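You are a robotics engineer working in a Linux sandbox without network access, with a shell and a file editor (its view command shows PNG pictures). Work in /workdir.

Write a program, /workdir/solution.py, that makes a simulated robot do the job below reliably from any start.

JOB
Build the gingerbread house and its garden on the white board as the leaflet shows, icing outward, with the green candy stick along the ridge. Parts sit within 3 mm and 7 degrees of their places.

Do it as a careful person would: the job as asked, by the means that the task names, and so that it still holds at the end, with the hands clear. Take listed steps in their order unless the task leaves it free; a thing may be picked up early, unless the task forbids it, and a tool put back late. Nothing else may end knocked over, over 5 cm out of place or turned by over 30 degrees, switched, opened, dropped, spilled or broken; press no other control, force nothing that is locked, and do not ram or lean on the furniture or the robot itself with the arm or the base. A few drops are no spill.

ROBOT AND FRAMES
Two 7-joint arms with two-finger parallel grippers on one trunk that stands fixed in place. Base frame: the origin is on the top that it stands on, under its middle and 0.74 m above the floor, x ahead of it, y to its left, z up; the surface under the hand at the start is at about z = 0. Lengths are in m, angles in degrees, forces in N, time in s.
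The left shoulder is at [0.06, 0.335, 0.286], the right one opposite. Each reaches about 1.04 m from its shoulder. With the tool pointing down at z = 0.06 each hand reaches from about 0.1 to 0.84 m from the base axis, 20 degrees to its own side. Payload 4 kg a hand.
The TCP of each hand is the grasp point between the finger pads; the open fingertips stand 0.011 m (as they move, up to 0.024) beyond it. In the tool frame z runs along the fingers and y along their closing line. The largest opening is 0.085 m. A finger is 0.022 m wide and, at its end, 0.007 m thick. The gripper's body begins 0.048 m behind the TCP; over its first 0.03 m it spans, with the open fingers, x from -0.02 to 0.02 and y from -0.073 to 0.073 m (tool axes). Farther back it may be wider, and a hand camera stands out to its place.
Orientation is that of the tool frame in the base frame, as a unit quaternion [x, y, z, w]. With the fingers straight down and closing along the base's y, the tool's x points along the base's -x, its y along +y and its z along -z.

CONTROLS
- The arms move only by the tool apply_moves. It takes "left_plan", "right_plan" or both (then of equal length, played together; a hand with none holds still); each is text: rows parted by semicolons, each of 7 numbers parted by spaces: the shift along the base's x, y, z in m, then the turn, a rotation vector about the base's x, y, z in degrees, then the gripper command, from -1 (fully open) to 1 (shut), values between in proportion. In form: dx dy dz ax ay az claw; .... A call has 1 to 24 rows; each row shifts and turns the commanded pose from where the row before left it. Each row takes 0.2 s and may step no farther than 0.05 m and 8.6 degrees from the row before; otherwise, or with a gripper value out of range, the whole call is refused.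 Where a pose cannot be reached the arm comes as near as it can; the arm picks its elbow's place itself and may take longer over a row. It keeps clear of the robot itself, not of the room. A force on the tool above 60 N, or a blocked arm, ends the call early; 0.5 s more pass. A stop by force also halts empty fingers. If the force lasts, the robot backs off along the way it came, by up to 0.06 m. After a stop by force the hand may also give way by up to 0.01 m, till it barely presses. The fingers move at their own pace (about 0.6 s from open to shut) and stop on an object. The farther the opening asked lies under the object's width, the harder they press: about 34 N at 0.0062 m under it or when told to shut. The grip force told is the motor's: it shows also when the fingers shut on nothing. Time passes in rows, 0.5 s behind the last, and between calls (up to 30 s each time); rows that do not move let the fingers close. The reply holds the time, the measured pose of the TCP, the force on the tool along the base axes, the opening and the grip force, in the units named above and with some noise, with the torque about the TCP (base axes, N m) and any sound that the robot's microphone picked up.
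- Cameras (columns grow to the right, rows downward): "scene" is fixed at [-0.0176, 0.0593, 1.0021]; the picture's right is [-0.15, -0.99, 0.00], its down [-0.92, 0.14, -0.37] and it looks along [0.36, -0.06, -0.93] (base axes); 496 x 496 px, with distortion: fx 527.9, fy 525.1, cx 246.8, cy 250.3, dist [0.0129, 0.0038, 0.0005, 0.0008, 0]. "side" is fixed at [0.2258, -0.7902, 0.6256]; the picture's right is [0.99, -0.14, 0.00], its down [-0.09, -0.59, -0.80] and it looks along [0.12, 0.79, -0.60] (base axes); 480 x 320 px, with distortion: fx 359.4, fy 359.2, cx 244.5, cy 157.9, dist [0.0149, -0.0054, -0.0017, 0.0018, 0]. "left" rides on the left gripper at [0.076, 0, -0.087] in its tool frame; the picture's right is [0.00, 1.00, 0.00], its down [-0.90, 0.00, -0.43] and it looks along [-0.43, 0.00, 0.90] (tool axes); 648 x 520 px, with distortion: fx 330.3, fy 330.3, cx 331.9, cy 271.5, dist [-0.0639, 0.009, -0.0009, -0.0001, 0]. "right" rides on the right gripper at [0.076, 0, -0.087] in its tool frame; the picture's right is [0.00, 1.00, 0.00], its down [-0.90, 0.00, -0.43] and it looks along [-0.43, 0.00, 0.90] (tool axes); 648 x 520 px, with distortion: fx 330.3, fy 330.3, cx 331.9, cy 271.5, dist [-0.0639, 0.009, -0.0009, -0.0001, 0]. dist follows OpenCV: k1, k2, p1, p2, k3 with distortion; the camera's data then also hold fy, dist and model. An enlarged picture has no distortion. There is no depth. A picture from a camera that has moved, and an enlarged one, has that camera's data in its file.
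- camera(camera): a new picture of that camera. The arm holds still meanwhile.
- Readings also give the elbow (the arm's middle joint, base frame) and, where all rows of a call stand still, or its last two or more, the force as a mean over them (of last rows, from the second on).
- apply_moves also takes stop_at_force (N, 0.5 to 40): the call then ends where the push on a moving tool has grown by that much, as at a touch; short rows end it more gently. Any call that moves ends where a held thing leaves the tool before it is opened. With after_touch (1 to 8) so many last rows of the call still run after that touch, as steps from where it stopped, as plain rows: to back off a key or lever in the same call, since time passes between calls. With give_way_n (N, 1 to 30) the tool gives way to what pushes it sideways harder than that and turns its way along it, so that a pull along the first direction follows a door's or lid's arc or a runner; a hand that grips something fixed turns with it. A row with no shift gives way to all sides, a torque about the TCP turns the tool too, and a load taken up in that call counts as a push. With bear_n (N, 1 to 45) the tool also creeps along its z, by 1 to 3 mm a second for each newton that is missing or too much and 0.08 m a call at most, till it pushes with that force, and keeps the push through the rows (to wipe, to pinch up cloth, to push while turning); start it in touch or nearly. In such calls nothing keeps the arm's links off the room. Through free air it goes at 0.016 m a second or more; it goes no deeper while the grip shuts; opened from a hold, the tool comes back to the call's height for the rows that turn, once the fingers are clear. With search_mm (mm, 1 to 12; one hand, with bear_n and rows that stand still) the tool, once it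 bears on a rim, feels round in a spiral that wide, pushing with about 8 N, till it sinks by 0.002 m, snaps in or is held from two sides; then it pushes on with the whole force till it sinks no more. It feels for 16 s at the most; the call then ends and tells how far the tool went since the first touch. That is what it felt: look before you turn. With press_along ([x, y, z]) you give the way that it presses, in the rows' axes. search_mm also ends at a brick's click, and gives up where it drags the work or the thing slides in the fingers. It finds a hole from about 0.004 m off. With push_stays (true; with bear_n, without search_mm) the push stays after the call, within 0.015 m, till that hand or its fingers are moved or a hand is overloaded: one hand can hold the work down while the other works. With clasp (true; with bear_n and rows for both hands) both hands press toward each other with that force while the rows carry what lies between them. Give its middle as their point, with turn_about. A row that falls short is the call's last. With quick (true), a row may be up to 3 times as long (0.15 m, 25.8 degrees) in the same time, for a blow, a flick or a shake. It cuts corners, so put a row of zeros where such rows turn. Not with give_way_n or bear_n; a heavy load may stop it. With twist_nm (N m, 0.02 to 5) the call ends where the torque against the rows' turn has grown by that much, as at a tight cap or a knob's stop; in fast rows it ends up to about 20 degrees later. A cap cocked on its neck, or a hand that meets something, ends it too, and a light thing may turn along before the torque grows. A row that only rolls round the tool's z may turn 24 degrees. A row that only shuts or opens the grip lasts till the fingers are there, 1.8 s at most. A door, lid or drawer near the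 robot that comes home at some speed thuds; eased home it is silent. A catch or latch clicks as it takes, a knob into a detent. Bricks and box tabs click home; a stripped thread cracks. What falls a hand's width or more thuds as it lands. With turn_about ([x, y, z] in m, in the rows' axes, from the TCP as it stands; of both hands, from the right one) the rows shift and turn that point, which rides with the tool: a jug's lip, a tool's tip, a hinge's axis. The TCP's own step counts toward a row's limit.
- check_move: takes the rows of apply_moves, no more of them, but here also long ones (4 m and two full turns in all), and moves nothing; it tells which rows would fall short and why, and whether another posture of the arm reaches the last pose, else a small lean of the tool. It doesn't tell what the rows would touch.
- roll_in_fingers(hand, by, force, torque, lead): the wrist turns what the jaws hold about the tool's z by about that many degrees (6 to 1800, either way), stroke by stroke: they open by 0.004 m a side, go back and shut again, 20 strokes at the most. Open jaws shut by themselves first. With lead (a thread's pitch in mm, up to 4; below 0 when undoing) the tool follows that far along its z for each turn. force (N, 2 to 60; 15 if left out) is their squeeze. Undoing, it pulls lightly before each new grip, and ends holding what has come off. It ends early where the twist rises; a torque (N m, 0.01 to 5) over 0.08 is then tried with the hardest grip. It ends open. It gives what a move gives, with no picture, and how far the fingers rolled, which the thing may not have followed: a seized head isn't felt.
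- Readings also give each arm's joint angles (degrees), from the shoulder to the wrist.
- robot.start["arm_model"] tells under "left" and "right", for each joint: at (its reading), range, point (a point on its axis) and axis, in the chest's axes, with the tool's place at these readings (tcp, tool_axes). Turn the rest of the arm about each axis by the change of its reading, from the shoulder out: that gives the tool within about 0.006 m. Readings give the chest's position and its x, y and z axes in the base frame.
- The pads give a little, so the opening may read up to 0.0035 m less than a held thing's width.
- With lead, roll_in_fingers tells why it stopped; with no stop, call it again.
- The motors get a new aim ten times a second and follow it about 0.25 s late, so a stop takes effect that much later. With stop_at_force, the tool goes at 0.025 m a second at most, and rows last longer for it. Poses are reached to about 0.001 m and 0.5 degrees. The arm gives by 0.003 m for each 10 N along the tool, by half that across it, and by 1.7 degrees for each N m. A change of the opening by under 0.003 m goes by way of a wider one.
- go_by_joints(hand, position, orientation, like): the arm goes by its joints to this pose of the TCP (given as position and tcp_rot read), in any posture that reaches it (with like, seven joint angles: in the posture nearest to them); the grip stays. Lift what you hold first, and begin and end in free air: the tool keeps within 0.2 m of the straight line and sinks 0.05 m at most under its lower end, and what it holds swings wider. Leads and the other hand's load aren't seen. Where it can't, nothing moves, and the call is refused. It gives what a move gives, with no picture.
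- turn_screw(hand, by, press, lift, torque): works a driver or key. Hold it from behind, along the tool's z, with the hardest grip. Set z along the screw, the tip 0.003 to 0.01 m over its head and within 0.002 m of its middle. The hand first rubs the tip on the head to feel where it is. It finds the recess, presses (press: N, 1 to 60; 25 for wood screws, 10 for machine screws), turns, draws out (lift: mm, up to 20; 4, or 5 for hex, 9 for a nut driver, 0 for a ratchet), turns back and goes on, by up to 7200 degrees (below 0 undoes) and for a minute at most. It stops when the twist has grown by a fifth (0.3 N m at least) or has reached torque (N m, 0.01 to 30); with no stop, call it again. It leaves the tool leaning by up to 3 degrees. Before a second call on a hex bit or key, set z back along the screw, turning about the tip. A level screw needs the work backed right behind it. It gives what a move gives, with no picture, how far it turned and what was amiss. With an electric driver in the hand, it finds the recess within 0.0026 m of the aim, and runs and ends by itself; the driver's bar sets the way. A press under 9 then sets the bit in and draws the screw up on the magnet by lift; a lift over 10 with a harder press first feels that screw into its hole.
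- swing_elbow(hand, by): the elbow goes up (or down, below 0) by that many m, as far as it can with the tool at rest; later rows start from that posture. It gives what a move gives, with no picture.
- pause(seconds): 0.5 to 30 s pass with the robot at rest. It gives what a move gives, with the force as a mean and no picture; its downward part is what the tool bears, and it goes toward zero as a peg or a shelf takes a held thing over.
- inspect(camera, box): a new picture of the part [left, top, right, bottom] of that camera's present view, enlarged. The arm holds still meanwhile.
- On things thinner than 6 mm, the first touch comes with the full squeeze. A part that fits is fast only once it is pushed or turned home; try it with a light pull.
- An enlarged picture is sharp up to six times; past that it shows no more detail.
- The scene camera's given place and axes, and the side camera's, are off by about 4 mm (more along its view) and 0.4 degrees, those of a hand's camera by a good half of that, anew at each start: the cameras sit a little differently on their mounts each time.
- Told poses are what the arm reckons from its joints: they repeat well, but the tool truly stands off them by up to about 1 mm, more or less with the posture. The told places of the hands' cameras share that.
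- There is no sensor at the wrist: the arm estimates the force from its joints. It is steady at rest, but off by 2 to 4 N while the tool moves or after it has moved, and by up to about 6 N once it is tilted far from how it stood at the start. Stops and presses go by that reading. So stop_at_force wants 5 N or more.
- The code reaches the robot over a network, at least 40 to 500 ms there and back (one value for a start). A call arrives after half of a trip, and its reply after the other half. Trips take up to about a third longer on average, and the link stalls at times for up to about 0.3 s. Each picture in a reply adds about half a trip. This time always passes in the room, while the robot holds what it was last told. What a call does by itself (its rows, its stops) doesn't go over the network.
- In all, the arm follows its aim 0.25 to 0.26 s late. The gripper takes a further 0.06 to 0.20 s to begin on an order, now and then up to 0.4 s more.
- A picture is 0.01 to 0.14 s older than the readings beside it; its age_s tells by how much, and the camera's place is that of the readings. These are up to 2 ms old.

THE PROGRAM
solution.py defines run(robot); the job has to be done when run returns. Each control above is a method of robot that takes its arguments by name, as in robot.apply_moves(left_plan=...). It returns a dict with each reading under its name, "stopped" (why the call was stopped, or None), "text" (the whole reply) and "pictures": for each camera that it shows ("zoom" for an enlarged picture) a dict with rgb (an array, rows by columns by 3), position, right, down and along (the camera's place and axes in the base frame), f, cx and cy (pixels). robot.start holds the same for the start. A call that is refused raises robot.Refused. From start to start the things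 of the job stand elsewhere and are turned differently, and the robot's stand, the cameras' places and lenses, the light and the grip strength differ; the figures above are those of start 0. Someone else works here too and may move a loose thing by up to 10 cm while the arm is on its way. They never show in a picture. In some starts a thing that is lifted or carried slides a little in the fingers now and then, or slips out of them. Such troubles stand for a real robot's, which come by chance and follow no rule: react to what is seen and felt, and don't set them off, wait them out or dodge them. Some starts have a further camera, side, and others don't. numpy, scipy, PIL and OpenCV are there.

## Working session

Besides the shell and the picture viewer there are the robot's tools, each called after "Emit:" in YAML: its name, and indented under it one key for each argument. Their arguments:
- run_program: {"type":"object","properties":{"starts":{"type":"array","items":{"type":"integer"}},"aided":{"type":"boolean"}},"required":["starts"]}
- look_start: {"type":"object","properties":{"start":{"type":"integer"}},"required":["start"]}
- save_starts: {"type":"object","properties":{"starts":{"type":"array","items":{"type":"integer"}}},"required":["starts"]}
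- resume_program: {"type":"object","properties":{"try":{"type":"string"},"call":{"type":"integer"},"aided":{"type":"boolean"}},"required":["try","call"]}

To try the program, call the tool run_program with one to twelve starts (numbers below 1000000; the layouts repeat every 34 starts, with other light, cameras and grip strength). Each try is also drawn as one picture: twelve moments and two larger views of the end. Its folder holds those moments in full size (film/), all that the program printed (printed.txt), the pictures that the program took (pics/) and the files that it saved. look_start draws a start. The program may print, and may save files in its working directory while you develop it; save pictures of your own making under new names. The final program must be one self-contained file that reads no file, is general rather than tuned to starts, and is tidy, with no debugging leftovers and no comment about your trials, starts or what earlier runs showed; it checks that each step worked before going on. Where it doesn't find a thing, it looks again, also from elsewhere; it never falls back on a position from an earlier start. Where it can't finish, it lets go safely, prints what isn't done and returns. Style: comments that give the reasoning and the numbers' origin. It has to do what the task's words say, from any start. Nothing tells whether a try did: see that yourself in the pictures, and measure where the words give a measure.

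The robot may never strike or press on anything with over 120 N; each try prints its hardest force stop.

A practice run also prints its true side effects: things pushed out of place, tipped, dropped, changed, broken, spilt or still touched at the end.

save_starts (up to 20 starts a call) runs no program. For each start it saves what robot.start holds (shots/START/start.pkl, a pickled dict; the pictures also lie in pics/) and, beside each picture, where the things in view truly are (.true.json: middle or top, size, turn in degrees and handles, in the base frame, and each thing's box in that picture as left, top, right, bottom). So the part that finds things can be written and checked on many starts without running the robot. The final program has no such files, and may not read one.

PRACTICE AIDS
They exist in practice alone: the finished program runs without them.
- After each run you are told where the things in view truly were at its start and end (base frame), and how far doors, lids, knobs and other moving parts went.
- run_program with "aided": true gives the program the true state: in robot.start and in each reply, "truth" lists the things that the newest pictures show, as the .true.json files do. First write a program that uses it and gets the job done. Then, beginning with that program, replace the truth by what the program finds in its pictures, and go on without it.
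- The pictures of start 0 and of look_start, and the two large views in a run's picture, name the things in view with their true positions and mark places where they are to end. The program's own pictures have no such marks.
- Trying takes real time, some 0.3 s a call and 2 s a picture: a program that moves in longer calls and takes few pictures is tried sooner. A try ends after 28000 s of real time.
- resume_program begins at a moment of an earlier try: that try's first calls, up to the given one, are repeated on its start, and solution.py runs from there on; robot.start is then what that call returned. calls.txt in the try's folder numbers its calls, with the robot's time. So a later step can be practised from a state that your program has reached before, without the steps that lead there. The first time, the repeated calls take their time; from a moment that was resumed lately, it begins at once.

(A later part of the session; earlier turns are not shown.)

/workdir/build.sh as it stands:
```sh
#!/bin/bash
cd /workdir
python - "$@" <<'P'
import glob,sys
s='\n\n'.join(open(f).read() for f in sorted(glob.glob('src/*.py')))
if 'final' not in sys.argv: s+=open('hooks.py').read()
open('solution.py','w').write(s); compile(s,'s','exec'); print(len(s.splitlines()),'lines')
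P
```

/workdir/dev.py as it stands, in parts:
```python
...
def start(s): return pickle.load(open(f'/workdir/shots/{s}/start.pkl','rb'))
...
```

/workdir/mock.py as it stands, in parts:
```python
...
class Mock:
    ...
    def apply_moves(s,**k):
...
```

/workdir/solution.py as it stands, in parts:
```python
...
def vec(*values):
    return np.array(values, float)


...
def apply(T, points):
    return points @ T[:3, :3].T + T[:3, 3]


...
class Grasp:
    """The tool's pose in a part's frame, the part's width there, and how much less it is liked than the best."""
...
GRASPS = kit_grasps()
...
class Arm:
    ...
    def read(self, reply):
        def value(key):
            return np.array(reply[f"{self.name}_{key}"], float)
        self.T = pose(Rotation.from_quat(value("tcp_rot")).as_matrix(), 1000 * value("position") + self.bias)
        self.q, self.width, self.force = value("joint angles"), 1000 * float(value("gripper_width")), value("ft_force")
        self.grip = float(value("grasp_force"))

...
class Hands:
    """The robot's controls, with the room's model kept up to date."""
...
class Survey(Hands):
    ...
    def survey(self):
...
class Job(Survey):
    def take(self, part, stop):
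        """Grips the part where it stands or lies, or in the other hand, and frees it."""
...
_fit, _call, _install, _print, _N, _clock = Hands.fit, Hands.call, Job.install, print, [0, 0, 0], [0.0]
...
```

```bash
cd /workdir && export OMP_NUM_THREADS=1 && ./build.sh && cat >> solution.py <<'P'

def run(robot):
    global LIMIT
    LIMIT = 1e9
    job = Job(robot); job.survey(); room = job.room
    Grasp.opening = lambda self, picking: 85
    rng = np.random.default_rng(int(robot.start["left_position"][0] * 1e4))
    def experiment(self, arm, width, soft):
        W, h = width, arm.name
        def rows(ws, dz=0.0):
            return {h + "_plan": ";".join("0 0 %.5f 0 0 0 %.5f" % (dz * (-1) ** k * (k < 2), 1 - 2 * w / 85) for k, w in enumerate(ws))}
        for n in range(330):
            kind = "ABCDEF"[rng.integers(6)]
            asked = W - 2
            op = min(W + {"A": 5, "C": 55}.get(kind, 20), 85)
            r0 = robot.apply_moves(**rows([op]))
            if r0["stopped"] or abs(r0[h + "_gripper_width"] * 1000 - op) > 1.5: r0 = robot.apply_moves(**rows([op]))
            if kind in "ABC": plan = rows([asked])
            if kind == "D": plan = rows(np.linspace(op, asked, 7)[1:])
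            if kind == "E": plan = rows(np.linspace(op, asked, 21)[1:])
            if kind == "F": plan = rows([asked] * 4, 0.0006)
            r = robot.apply_moves(**plan); p = robot.pause(seconds=1.5)
            w, F = p[h + "_gripper_width"] * 1000, p[h + "_grasp_force"]
            with open("exp.txt", "a") as f:
                _print(kind, "%.1f %.1f %.2f %.1f %.1f %.1f %.1f" % (asked, r0[h + "_gripper_width"] * 1000, r["clock"] - r0["clock"], r[h + "_gripper_width"] * 1000, r[h + "_grasp_force"], w, F),
                       int(bool(r["stopped"])), int(bool(p["stopped"])), file=f)
            if F < 1.2 and w < asked + 0.7: W -= 0.7
            if W < 20: break
        raise _Abort
    Hands.grip = experiment
    door = next(p for p in room.parts if p.kind == "door")
    picks = room.picks(door, door.T, [g for g in GRASPS["door"] if g.width == 32 and apply(g.T, vec(0, 0, 24))[2] > 12], door.seat)
    try: job.take(door, min(picks, key=lambda s: s.cost + s.grasp.cost))
    except _Abort: pass
P
python -c "compile(open('solution.py').read(),'s','exec')"; f(){ grep -v "refit [bls][oam]" runs/032_start$1/out.txt | sed -n "/plan $2/,\$p" | head -$3 | cut -c1-${4:-150}; }; f 116 "left fence" 22; echo; f 128 lollipop 40; echo; f 107 lollipop 10
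```

```text
2339 lines
 290   508 f105 plan left fence 1.5 [('leave', 'left', 'left fence')] 56 [ 0.  0. -1.] [ 0.  0. 10.]
 294   516 f108   refit fence 0.91 136 [ 0.3  0.1 -0.  -1.   0.   0.1]
 296   521 f108  at [-0.3  0.  -0.4  0.1 -0.1  0.3]
 297   522 f108  grip 56 54.0 51.5 20.9
 298   525 f108  paused 54.8 1.6
 300   526 f109   refit fence 1.0 96 [-2.1 -0.1  3.1  0.1 -0.5  0. ]
 304   531 f112  slide 1.0 174 [-0.  -1.3 -2.4 -0.3 -0.1 -0. ]
 309   537 f112   line [0 0 0] [ 0.  -0.   0.1]
 311   538 f113  slide 1.0 115 [ 0.1 -0.5  0.2  0.5 -0.3  0.1]
 313   540 f113  in -1.6 [ 0.4  0.2  1.6  0.  -0.2  0.1]
 313   540 f115  slide 0.96 130 [ 0.   0.4 10.4  5.9 -0.2  0.5]
 315   542 f116  slide 0.99 177 [-0.1 -1.2 -1.1  0.5 -0.1 -0.5]
 318   546 f116   line [0.  0.8 0. ] [-0.3 -0.3  0. ]
 320   547 f117  slide 1.0 101 [ 0.  -0.   1.9  2.4 -0.1  0.3]
 322   549 f117  in -1.0 [-0.1 -0.8  1.   0.1  0.2 -0.2]
 322   549 f118  slide 1 41 [ 0. -0.  0.  0. -0.  0.]
 325   552 f120   refit fence 0.08 127 [ 0.1 -0.1  0.   0.2  0.  -0. ]
 329   560 f122   refit fence 0.12 309 [ 0.3 -3.9 -0.2  1.5  1.7 -2.6]
 329   560 f123   refit fence 0.21 352 [ 0.8 -0.5 -2.5  0.9  2.1 -1.9]
 329   560 f124   refit fence 0.25 367 [ 8.5 -3.6  0.1 -9.4  9.  -3.4]
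 336   581 f126   refit fence 0.13 405 [-1.7 -0.8 -4.7  5.5  3.7  5.7]
 336   581 f127   refit fence 0.2 551 [ 0.2 -1.  -2.9 -2.8 -3.9  1.4]

 390   716 f142 plan lollipop 6.1 [('leave', 'left', 'the table'), ('take', 'right', 'the table'), ('leave', 'right', 'lollipop')] 26 [-0.87  0.    0.
 400   751 f143  at [-0.3  0.  -0.2 -0.1 -0.2 -0. ]
 401   752 f143  grip 26 20 24.4 16.1
 407   763 f144   fingers [  0.92 159.45]
 407   763 f147  measured [-0.1  0.4  1.2  3.3 -1.4 -0. ]
 407   763 f147 plan lollipop 3.3 [('leave', 'left', 'the table'), ('take', 'right', 'the table'), ('leave', 'right', 'lollipop')] 24.400000000000002 
 410   772 f148  held 0.94 158 1.2 0.7 False
 413   776 f148   line [0 0 0] [0.4 0.2 1. ]
 415   777 f148  in -0.3 [ 0.8 -0.6  0.6 -0.3  0.1  0. ]
 415   777 f149  held 0.96 151 1.3 1.9 False
 426   806 f150  verify 2 [-1.4  1.8 -1.4 -0.1  6.  -2.5]
 426   806 f150 plan lollipop 2.3 [('leave', 'right', 'lollipop')] 5 [-0.87  0.   -0.5 ] [-2.  0. 37.]
 432   818 f151  at [-0.2  0.1 -0.3 -0.1  0.2  0. ]
 433   819 f151  grip 5 0 4.1 30.3
 438   826 f152   fingers [  0.88 201.32]
 438   826 f155  measured [ 0.7 -0.1 -2.3  0.  -0.7  0.1]
 438   826 f155 plan lollipop 0.7 [('leave', 'right', 'lollipop')] 4.1000000000000005 [-0.87  0.   -0.49] [-4.  0. 35.]
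 441   831 f158  held 0.48 99 0.9 0.7 True
 441   831 f158 !! lollipop: it has slid in the fingers
 445   836 f159   fingers [  1.   203.53]
 445   836 f162  measured [-0.2  0.1  0.2  0.  -0.5  0.1]
 445   836 f162 plan lollipop 0.7 [('leave', 'right', 'lollipop')] 4.1000000000000005 [-0.88  0.   -0.48] [-3.  0. 35.]
 448   840 f165  held 0.5 99 1.1 3.2 False
 453   847 f165   line [0 0 0] [ 0.1 -0.1 -0.8]
 455   850 f165  in 1.7 [ 0.3  0.1 -1.7  0.1 -0.  -0.1]
 455   850 f166  held 0.44 105 0.9 0.8 False
 469   884 f176  verify 3 [ 0.7  3.   2.1 -4.4  0.1 -0.5]
 472   890 f178 review [('wall', (1.0), 39), ('wall', (1.0), 48), ('door g', (1.0), 26), ('window', (0.0), 0), ('roof', (0.96), 371), ('roof', (0.93),
 475   895 f180 review [('wall', (1.0), 56), ('wall', (1.0), 25), ('door g', (1.0), 17), ('window', (1.0), 38), ('roof', (0.92), 168), ('roof', (1.0),
 483   916 f190  verify 3 [-0.1  0.  -0.1 -0.5  1.2  1.9]
 486   930 f190 the house and its garden are built
 486   930 f190 real 1525 cpu 101

 403   815 f147 plan lollipop 4.7 [('leave', 'right', 'lollipop')] 26 [-0.5  -0.5  -0.71] [-2. -2. 63.]
 409   835 f148  at [-3.4 -0.1 -3.   0.4  0.1  0.1]
 410   837 f148 !! lollipop: the fingers didn't get there: stopped in row 3 (right hand): the force on the tool changed by as much as was asked; the c
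 416   847 f148 over board 0.93 0.94 [4. 1.]
 416   847 f148 over large rack 1.0 1.0 [8. 1.]
 416   847 f148 over small rack 1.0 1.0 [4. 1.]
 416   847 f148 over leaflet 1.0 1.0 [2. 0.]
 416   847 f148 !! lollipop: no arm can take it to its place
 416   847 f148 not done: lollipop
 416   847 f148 real 1401 cpu 90
```

Emit:
run_program:
  starts: [104,110,102,111,116]

```text
start 104: the program ran to its end; ended at 2135 s after 1028 calls; force stops 0; side effects: gh door broken; gh door is still touched; picture: runs/033_start104/film.png
truly, at the start (base frame, m): slotted house board middle [0.287, 0.049, 0.01], turned 117.0 degrees; gingerbread side wall middle [0.192, 0.409, 0.047], turned -114.0 degrees; gingerbread door gable middle [0.275, 0.371, 0.064], turned -114.0 degrees; gingerbread roof middle [0.359, 0.333, 0.056], turned -114.0 degrees; gingerbread fence middle [0.241, -0.185, 0.034], turned -90.0 degrees; candy cane middle [0.272, -0.26, 0.044], turned 0.0 degrees; gingerbread side wall middle [0.233, 0.39, 0.047], turned -114.0 degrees; gingerbread window gable middle [0.317, 0.352, 0.064], turned -114.0 degrees; gingerbread roof middle [0.401, 0.314, 0.056], turned -114.0 degrees; gingerbread fence middle [0.287, -0.185, 0.034], turned -90.0 degrees; candy cane middle [0.332, -0.26, 0.044], turned 0.0 degrees; gingerbread door piece middle [0.195, -0.185, 0.04], turned -90.0 degrees; tabbed tree half middle [0.333, -0.185, 0.048], turned -90.0 degrees; pointed tree half middle [0.379, -0.185, 0.051], turned -90.0 degrees; lollipop middle [0.326, -0.35, 0.008], turned 145.0 degrees; candy stick middle [0.38, -0.26, 0.069], turned 0.0 degrees
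truly, at the end (base frame, m): slotted house board middle [0.287, 0.049, 0.01], turned 117.0 degrees; gingerbread side wall middle [0.192, 0.409, 0.047], turned -114.0 degrees; gingerbread door gable middle [0.275, 0.371, 0.064], turned -114.0 degrees; gingerbread roof middle [0.359, 0.333, 0.056], turned -114.0 degrees; gingerbread fence middle [0.241, -0.185, 0.034], turned -90.0 degrees; candy cane middle [0.272, -0.26, 0.044], turned 0.0 degrees; gingerbread side wall middle [0.233, 0.39, 0.047], turned -114.0 degrees; gingerbread window gable middle [0.317, 0.352, 0.064], turned -114.0 degrees; gingerbread roof middle [0.401, 0.314, 0.056], turned -114.0 degrees; gingerbread fence middle [0.287, -0.185, 0.034], turned -90.0 degrees; candy cane middle [0.332, -0.26, 0.044], turned 0.0 degrees; gingerbread door piece middle [0.194, -0.185, 0.04], turned -91.0 degrees; tabbed tree half middle [0.333, -0.185, 0.048], turned -90.0 degrees; pointed tree half middle [0.379, -0.185, 0.051], turned -90.0 degrees; lollipop middle [0.326, -0.35, 0.008], turned 145.0 degrees; candy stick middle [0.38, -0.26, 0.069], turned 0.0 degrees

start 110: the program ran to its end; ended at 1833 s after 1026 calls; force stops 0; side effects: gh door broken; gh door is still touched; picture: runs/033_start110/film.png
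truly, at the start (base frame, m): slotted house board middle [0.335, -0.043, 0.01], turned -11.0 degrees; gingerbread side wall middle [0.152, 0.221, 0.047], turned -81.0 degrees; gingerbread door gable middle [0.243, 0.236, 0.064], turned -81.0 degrees; gingerbread roof middle [0.334, 0.251, 0.056], turned -81.0 degrees; gingerbread fence middle [0.322, -0.301, 0.034], turned -73.0 degrees; candy cane middle [0.374, -0.363, 0.044], turned 17.0 degrees; gingerbread side wall middle [0.198, 0.228, 0.047], turned -81.0 degrees; gingerbread window gable middle [0.288, 0.243, 0.064], turned -81.0 degrees; gingerbread roof middle [0.379, 0.258, 0.056], turned -81.0 degrees; gingerbread fence middle [0.366, -0.287, 0.034], turned -73.0 degrees; candy cane middle [0.431, -0.346, 0.044], turned 17.0 degrees; gingerbread door piece middle [0.278, -0.314, 0.04], turned -73.0 degrees; tabbed tree half middle [0.41, -0.274, 0.048], turned -73.0 degrees; pointed tree half middle [0.454, -0.26, 0.051], turned -73.0 degrees; lollipop middle [0.044, -0.168, 0.008], turned -73.0 degrees; candy stick middle [0.477, -0.332, 0.069], turned 17.0 degrees
truly, at the end (base frame, m): slotted house board middle [0.335, -0.043, 0.01], turned -11.0 degrees; gingerbread side wall middle [0.152, 0.221, 0.047], turned -81.0 degrees; gingerbread door gable middle [0.243, 0.236, 0.064], turned -81.0 degrees; gingerbread roof middle [0.334, 0.251, 0.056], turned -81.0 degrees; gingerbread fence middle [0.322, -0.301, 0.034], turned -73.0 degrees; candy cane middle [0.374, -0.364, 0.044], turned 17.0 degrees; gingerbread side wall middle [0.198, 0.228, 0.047], turned -81.0 degrees; gingerbread window gable middle [0.288, 0.243, 0.064], turned -81.0 degrees; gingerbread roof middle [0.379, 0.258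, 0.056], turned -81.0 degrees; gingerbread fence middle [0.366, -0.288, 0.034], turned -73.0 degrees; candy cane middle [0.431, -0.346, 0.044], turned 17.0 degrees; gingerbread door piece middle [0.278, -0.313, 0.04], turned -73.0 degrees; tabbed tree half middle [0.41, -0.275, 0.048], turned -73.0 degrees; pointed tree half middle [0.454, -0.261, 0.051], turned -73.0 degrees; lollipop middle [0.044, -0.168, 0.008], turned -73.0 degrees; candy stick middle [0.477, -0.332, 0.069], turned 17.0 degrees

start 102: the program ran to its end; ended at 2013 s after 1026 calls; force stops 0; side effects: gh door broken; gh door is still touched; picture: runs/033_start102/film.png
truly, at the start (base frame, m): slotted house board middle [0.398, 0.039, 0.01], turned 89.0 degrees; gingerbread side wall middle [0.268, 0.268, 0.047], turned -89.0 degrees; gingerbread door gable middle [0.36, 0.269, 0.064], turned -89.0 degrees; gingerbread roof middle [0.452, 0.27, 0.056], turned -89.0 degrees; gingerbread fence middle [0.244, -0.178, 0.034], turned -99.0 degrees; candy cane middle [0.263, -0.257, 0.044], turned -9.0 degrees; gingerbread side wall middle [0.314, 0.268, 0.047], turned -89.0 degrees; gingerbread window gable middle [0.406, 0.27, 0.064], turned -89.0 degrees; gingerbread roof middle [0.498, 0.271, 0.056], turned -89.0 degrees; gingerbread fence middle [0.289, -0.185, 0.034], turned -99.0 degrees; candy cane middle [0.322, -0.266, 0.044], turned -9.0 degrees; gingerbread door piece middle [0.198, -0.171, 0.04], turned -99.0 degrees; tabbed tree half middle [0.335, -0.192, 0.048], turned -99.0 degrees; pointed tree half middle [0.38, -0.199, 0.051], turned -99.0 degrees; lollipop middle [0.347, -0.374, 0.008], turned -66.0 degrees; candy stick middle [0.369,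 -0.274, 0.069], turned -9.0 degrees
truly, at the end (base frame, m): slotted house board middle [0.398, 0.039, 0.01], turned 89.0 degrees; gingerbread side wall middle [0.268, 0.268, 0.047], turned -89.0 degrees; gingerbread door gable middle [0.36, 0.269, 0.064], turned -89.0 degrees; gingerbread roof middle [0.452, 0.27, 0.056], turned -89.0 degrees; gingerbread fence middle [0.244, -0.177, 0.034], turned -99.0 degrees; candy cane middle [0.263, -0.256, 0.044], turned -9.0 degrees; gingerbread side wall middle [0.314, 0.268, 0.047], turned -89.0 degrees; gingerbread window gable middle [0.406, 0.27, 0.064], turned -89.0 degrees; gingerbread roof middle [0.498, 0.271, 0.056], turned -89.0 degrees; gingerbread fence middle [0.289, -0.185, 0.034], turned -99.0 degrees; candy cane middle [0.322, -0.266, 0.044], turned -9.0 degrees; gingerbread door piece middle [0.199, -0.171, 0.04], turned -99.0 degrees; tabbed tree half middle [0.335, -0.192, 0.048], turned -99.0 degrees; pointed tree half middle [0.38, -0.199, 0.051], turned -99.0 degrees; lollipop middle [0.347, -0.374, 0.008], turned -66.0 degrees; candy stick middle [0.369, -0.274, 0.069], turned -9.0 degrees

start 111: the program ran to its end; ended at 1892 s after 1028 calls; force stops 0; side effects: gh door is still touched; picture: runs/033_start111/film.png
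truly, at the start (base frame, m): slotted house board middle [0.357, 0.096, 0.01], turned -94.0 degrees; gingerbread side wall middle [0.187, 0.393, 0.047], turned -82.0 degrees; gingerbread door gable middle [0.278, 0.407, 0.064], turned -82.0 degrees; gingerbread roof middle [0.369, 0.42, 0.056], turned -82.0 degrees; gingerbread fence middle [0.181, -0.161, 0.034], turned -87.0 degrees; candy cane middle [0.216, -0.235, 0.044], turned 3.0 degrees; gingerbread side wall middle [0.233, 0.4, 0.047], turned -82.0 degrees; gingerbread window gable middle [0.324, 0.414, 0.064], turned -82.0 degrees; gingerbread roof middle [0.415, 0.427, 0.056], turned -82.0 degrees; gingerbread fence middle [0.227, -0.159, 0.034], turned -87.0 degrees; candy cane middle [0.275, -0.232, 0.044], turned 3.0 degrees; gingerbread door piece middle [0.135, -0.163, 0.04], turned -87.0 degrees; tabbed tree half middle [0.273, -0.157, 0.048], turned -87.0 degrees; pointed tree half middle [0.319, -0.155, 0.051], turned -87.0 degrees; lollipop middle [0.136, 0.015, 0.008], turned 6.0 degrees; candy stick middle [0.323, -0.23, 0.069], turned 3.0 degrees
truly, at the end (base frame, m): slotted house board middle [0.357, 0.096, 0.01], turned -94.0 degrees; gingerbread side wall middle [0.187, 0.393, 0.047], turned -82.0 degrees; gingerbread door gable middle [0.278, 0.407, 0.064], turned -82.0 degrees; gingerbread roof middle [0.369, 0.42, 0.056], turned -82.0 degrees; gingerbread fence middle [0.181, -0.161, 0.034], turned -87.0 degrees; candy cane middle [0.215, -0.235, 0.044], turned 3.0 degrees; gingerbread side wall middle [0.233, 0.4, 0.047], turned -82.0 degrees; gingerbread window gable middle [0.324, 0.414, 0.064], turned -82.0 degrees; gingerbread roof middle [0.415, 0.427, 0.056], turned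 -82.0 degrees; gingerbread fence middle [0.227, -0.159, 0.034], turned -87.0 degrees; candy cane middle [0.275, -0.232, 0.044], turned 3.0 degrees; gingerbread door piece middle [0.135, -0.162, 0.04], turned -87.0 degrees; tabbed tree half middle [0.273, -0.157, 0.048], turned -87.0 degrees; pointed tree half middle [0.319, -0.155, 0.051], turned -87.0 degrees; lollipop middle [0.136, 0.015, 0.008], turned 6.0 degrees; candy stick middle [0.323, -0.23, 0.069], turned 3.0 degrees

start 116: the program ran to its end; ended at 1860 s after 1029 calls; force stops 0; side effects: gh door is still touched; picture: runs/033_start116/film.png
truly, at the start (base frame, m): slotted house board middle [0.311, 0.004, 0.01], turned -46.0 degrees; gingerbread side wall middle [0.214, 0.296, 0.047], turned -97.0 degrees; gingerbread door gable middle [0.306, 0.285, 0.064], turned -97.0 degrees; gingerbread roof middle [0.397, 0.274, 0.056], turned -97.0 degrees; gingerbread fence middle [0.246, -0.23, 0.034], turned -91.0 degrees; candy cane middle [0.276, -0.305, 0.044], turned -1.0 degrees; gingerbread side wall middle [0.26, 0.29, 0.047], turned -97.0 degrees; gingerbread window gable middle [0.351, 0.279, 0.064], turned -97.0 degrees; gingerbread roof middle [0.443, 0.269, 0.056], turned -97.0 degrees; gingerbread fence middle [0.292, -0.231, 0.034], turned -91.0 degrees; candy cane middle [0.336, -0.307, 0.044], turned -1.0 degrees; gingerbread door piece middle [0.2, -0.229, 0.04], turned -91.0 degrees; tabbed tree half middle [0.338, -0.232, 0.048], turned -91.0 degrees; pointed tree half middle [0.384, -0.233, 0.051], turned -91.0 degrees; lollipop middle [0.256, -0.387, 0.008], turned 41.0 degrees; candy stick middle [0.384, -0.308, 0.069], turned -1.0 degrees
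truly, at the end (base frame, m): slotted house board middle [0.311, 0.004, 0.01], turned -46.0 degrees; gingerbread side wall middle [0.214, 0.296, 0.047], turned -97.0 degrees; gingerbread door gable middle [0.306, 0.285, 0.064], turned -97.0 degrees; gingerbread roof middle [0.397, 0.274, 0.056], turned -97.0 degrees; gingerbread fence middle [0.246, -0.23, 0.034], turned -91.0 degrees; candy cane middle [0.276, -0.305, 0.044], turned -1.0 degrees; gingerbread side wall middle [0.26, 0.29, 0.047], turned -97.0 degrees; gingerbread window gable middle [0.351, 0.279, 0.064], turned -97.0 degrees; gingerbread roof middle [0.443, 0.269, 0.056], turned -97.0 degrees; gingerbread fence middle [0.292, -0.231, 0.034], turned -91.0 degrees; candy cane middle [0.336, -0.307, 0.044], turned -1.0 degrees; gingerbread door piece middle [0.2, -0.229, 0.04], turned -91.0 degrees; tabbed tree half middle [0.338, -0.232, 0.048], turned -91.0 degrees; pointed tree half middle [0.384, -0.232, 0.051], turned -91.0 degrees; lollipop middle [0.256, -0.387, 0.008], turned 41.0 degrees; candy stick middle [0.384, -0.307, 0.069], turned -1.0 degrees
```

```bash
cd /workdir && ls && cat build.sh && ./build.sh && wc -l src/*.py && ls runs | tail -30
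```

```text
__pycache__
bak
build.sh
dev.py
e1.py
gw.py
hooks.py
leaflets.pkl
lg.py
m2.py
m3.py
m4.py
meas.py
mock.py
mont.py
o1.txt
o2.txt
pics
rb.py
runs
shots
solution.py
src
start0
strips.py
t1.py
t10.py
t11.py
t12.py
t13.py
t14.py
t15.py
t16.py
t17.py
t2.py
t20.py
t21.py
t22.py
t3.py
t30.py
t31.py
t4.py
t40.py
t41.py
t42.py
t43.py
t5.py
t50.py
t51.py
t52.py
t53.py
t54.py
t55.py
t56.py
t57.py
t58.py
t59.py
t6.py
t60.py
t61.py
t62.py
t63.py
t64.py
t65.py
t66.py
t67.py
t7.py
t8.py
t9.py
v
v1.png
#!/bin/bash
cd /workdir
python - "$@" <<'P'
import glob,sys
s='\n\n'.join(open(f).read() for f in sorted(glob.glob('src/*.py')))
if 'final' not in sys.argv: s+=open('hooks.py').read()
open('solution.py','w').write(s); compile(s,'s','exec'); print(len(s.splitlines()),'lines')
P
2339 lines
    88 src/a_math.py
   225 src/b_shapes.py
    82 src/c_kin.py
   244 src/d_vision.py
   112 src/e_room.py
   107 src/f_search.py
   154 src/g_kit.py
   435 src/h_plan.py
   219 src/i_hands.py
   215 src/j_survey.py
   359 src/k_job.py
  2240 total
030_start111
030_start112
030_start113
030_start114
030_start115
030_start116
031_start102
031_start110
031_start111
031_start114
032_start104
032_start107
032_start109
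032_start110
032_start111
032_start112
032_start113
032_start114
032_start116
032_start122
032_start126
032_start128
033_start102
033_start104
033_start110
033_start111
033_start116
999_start0
999_start1
999_start20
```

```bash
cd /workdir && for s in 104 110 102 111 116; do echo == $s; head -20 runs/033_start$s/exp.txt; wc -l runs/033_start$s/exp.txt; done
```

```text
== 104
C 30.0 85.3 2.50 30.0 0.1 30.0 0.1 1 0
B 29.3 51.2 1.40 29.6 1.2 29.6 1.1 0 0
F 28.6 50.4 1.80 29.2 2.0 29.2 1.9 0 0
C 28.6 84.8 1.60 29.2 2.5 29.2 2.7 0 0
D 28.6 51.2 2.90 28.8 0.1 28.8 0.2 1 0
C 27.9 85.3 1.60 28.8 0.5 28.8 0.4 0 0
E 27.9 49.6 6.10 28.3 1.2 28.3 0.8 0 0
A 27.2 34.4 1.30 26.5 26.4 27.5 1.4 0 0
E 27.2 49.6 5.50 27.5 1.6 27.5 1.8 0 0
F 27.2 49.1 2.10 27.9 1.3 27.9 0.6 0 0
C 27.2 84.0 1.60 27.9 0.9 27.5 0.8 0 0
E 26.5 48.7 6.70 27.3 1.9 27.3 2.3 1 0
C 26.5 83.6 1.60 27.5 1.2 27.5 0.8 0 0
C 26.5 83.6 2.60 27.3 1.7 27.3 2.2 1 0
B 26.5 49.1 1.50 27.5 1.1 27.5 1.2 0 0
B 26.5 48.3 1.40 27.3 2.4 27.3 1.9 0 0
A 26.5 34.0 1.20 27.5 0.8 27.5 0.7 0 0
D 26.5 48.3 2.00 26.5 5.2 26.5 4.9 0 0
D 26.5 48.1 1.90 25.6 25.1 27.5 1.8 0 0
B 26.5 48.3 1.40 27.3 2.2 27.3 1.9 0 0
330 runs/033_start104/exp.txt
== 110
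A 30.0 36.8 1.00 31.3 3.6 31.3 4.1 0 0
A 30.0 36.8 0.90 31.3 3.5 31.3 3.1 0 0
B 30.0 52.0 1.00 31.3 3.5 31.3 3.3 0 0
C 30.0 85.1 2.30 29.9 0.5 29.9 0.6 1 0
F 29.3 52.0 1.60 29.7 1.1 29.7 2.0 0 0
D 29.3 51.5 1.80 29.7 1.5 29.7 1.3 0 0
E 29.3 51.5 6.00 29.7 1.3 29.7 0.8 0 0
D 28.6 50.4 1.80 29.2 2.5 29.2 3.1 0 0
B 28.6 51.3 0.90 27.6 28.7 28.8 0.7 0 0
C 27.9 85.1 1.20 28.3 2.0 28.3 2.9 0 0
D 27.9 50.4 1.70 28.3 1.1 28.3 1.2 0 0
A 27.9 35.7 0.90 28.3 2.1 28.3 2.0 0 0
A 27.9 35.2 1.00 28.8 1.2 28.8 1.6 0 0
F 27.9 50.4 1.50 28.3 2.2 28.3 1.9 0 0
C 27.9 85.1 1.20 28.3 1.6 28.3 1.6 0 0
A 27.9 35.2 0.90 28.8 0.7 28.8 1.2 0 0
F 27.9 49.7 1.70 28.3 2.3 28.3 2.4 0 0
F 27.9 50.4 1.80 28.8 1.1 28.8 0.7 0 0
A 27.9 34.5 0.90 28.3 1.8 28.3 2.0 0 0
A 27.9 35.2 1.00 28.8 1.1 28.8 1.1 0 0
330 runs/033_start110/exp.txt
== 102
D 30.0 52.5 1.90 30.3 10.6 30.0 0.1 0 0
C 29.3 85.1 1.30 29.6 0.1 29.6 0.0 0 0
F 28.6 50.7 1.70 29.2 1.6 29.2 1.4 0 0
E 28.6 50.7 6.20 28.9 1.3 28.9 1.8 0 0
B 28.6 50.7 1.00 29.2 1.0 29.2 0.9 0 0
E 27.9 50.0 5.80 28.9 3.6 28.9 3.4 0 0
F 27.9 50.3 1.90 28.9 4.3 28.9 3.9 0 0
B 27.9 50.3 2.10 28.1 0.1 28.1 0.3 1 0
D 27.2 49.2 1.90 27.8 1.7 27.8 2.6 0 0
B 27.2 49.6 1.10 28.1 0.9 28.1 1.3 0 0
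C 27.2 84.4 1.50 27.8 1.5 27.8 1.0 0 0
C 26.5 83.3 1.50 25.9 37.8 27.4 2.2 0 0
D 26.5 48.8 1.90 27.4 1.2 27.4 1.4 0 0
C 26.5 84.0 1.50 27.4 2.0 27.4 1.8 0 0
E 26.5 48.8 5.40 27.4 1.8 27.4 1.6 0 0
D 26.5 49.2 1.90 27.4 1.1 27.4 1.3 0 0
D 26.5 49.2 2.00 27.4 1.1 27.4 1.2 0 0
F 26.5 48.5 1.90 27.4 2.6 27.4 2.7 0 0
D 26.5 48.8 1.80 27.4 2.0 27.4 2.3 0 0
C 26.5 83.3 1.50 27.4 2.6 27.4 2.4 0 0
330 runs/033_start102/exp.txt
== 111
D 30.0 52.5 1.80 31.2 2.4 31.2 2.1 0 0
C 30.0 85.1 1.50 31.2 2.3 31.2 2.9 0 0
E 30.0 52.0 5.40 31.2 3.1 31.2 3.2 0 0
B 30.0 52.0 1.10 31.2 2.2 31.2 2.7 0 0
A 30.0 37.1 1.20 31.2 1.5 31.2 2.4 0 0
C 30.0 85.1 1.40 31.2 1.9 31.2 1.9 0 0
E 30.0 52.5 5.80 44.8 0.0 31.2 4.0 0 0
A 30.0 36.8 1.10 31.2 2.8 31.2 2.6 0 0
B 30.0 52.0 1.10 31.2 2.1 31.2 2.8 0 0
A 30.0 37.1 1.10 31.2 2.2 31.2 2.1 0 0
F 30.0 52.0 1.60 31.2 1.8 31.2 2.0 0 0
D 30.0 52.0 2.00 31.2 2.2 31.2 2.5 0 0
A 30.0 37.1 1.00 31.2 3.2 31.2 2.2 0 0
E 30.0 52.0 5.50 31.2 1.8 31.2 2.4 0 0
F 30.0 52.5 1.60 31.2 2.1 31.2 2.3 0 0
F 30.0 52.5 1.90 31.7 1.9 31.7 2.4 0 0
E 30.0 52.5 6.60 29.6 21.4 31.2 2.3 0 0
D 30.0 52.0 1.90 31.2 2.4 31.2 2.3 0 0
A 30.0 37.1 1.20 31.2 2.1 31.2 2.2 0 0
B 30.0 52.0 1.00 31.2 2.5 31.2 3.3 0 0
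330 runs/033_start111/exp.txt
== 116
E 30.0 52.5 5.10 31.2 3.0 31.2 3.4 0 0
F 30.0 52.0 1.80 31.2 3.5 31.2 3.2 0 0
C 30.0 85.3 1.20 31.2 3.7 31.2 3.0 0 0
B 30.0 52.0 1.10 31.2 3.3 31.2 2.9 0 0
E 30.0 52.0 5.60 31.2 3.7 31.2 4.3 0 0
E 30.0 52.0 5.50 31.2 2.2 31.2 2.7 0 0
C 30.0 85.3 1.30 31.2 2.7 31.2 2.3 0 0
E 30.0 52.0 5.30 31.2 2.9 31.2 2.5 0 0
C 30.0 85.3 1.40 31.2 3.3 31.2 3.4 0 0
C 30.0 85.3 1.40 31.2 2.9 31.2 2.5 0 0
E 30.0 52.0 6.70 31.2 2.6 31.2 2.9 0 0
B 30.0 52.0 1.20 31.2 3.0 31.2 3.2 0 0
F 30.0 52.0 1.80 31.2 3.1 31.2 3.8 0 0
A 30.0 36.7 1.00 31.2 3.0 31.2 3.0 0 0
F 30.0 52.0 2.00 31.2 3.4 31.2 3.3 0 0
C 30.0 85.3 1.60 31.2 4.1 31.2 4.4 0 0
F 30.0 51.5 1.80 31.2 3.6 31.2 2.9 0 0
A 30.0 36.7 1.00 31.2 2.9 31.2 3.0 0 0
E 30.0 52.0 6.20 31.2 2.7 31.2 3.0 0 0
D 30.0 52.0 2.00 31.2 3.6 31.2 3.7 0 0
330 runs/033_start116/exp.txt
```

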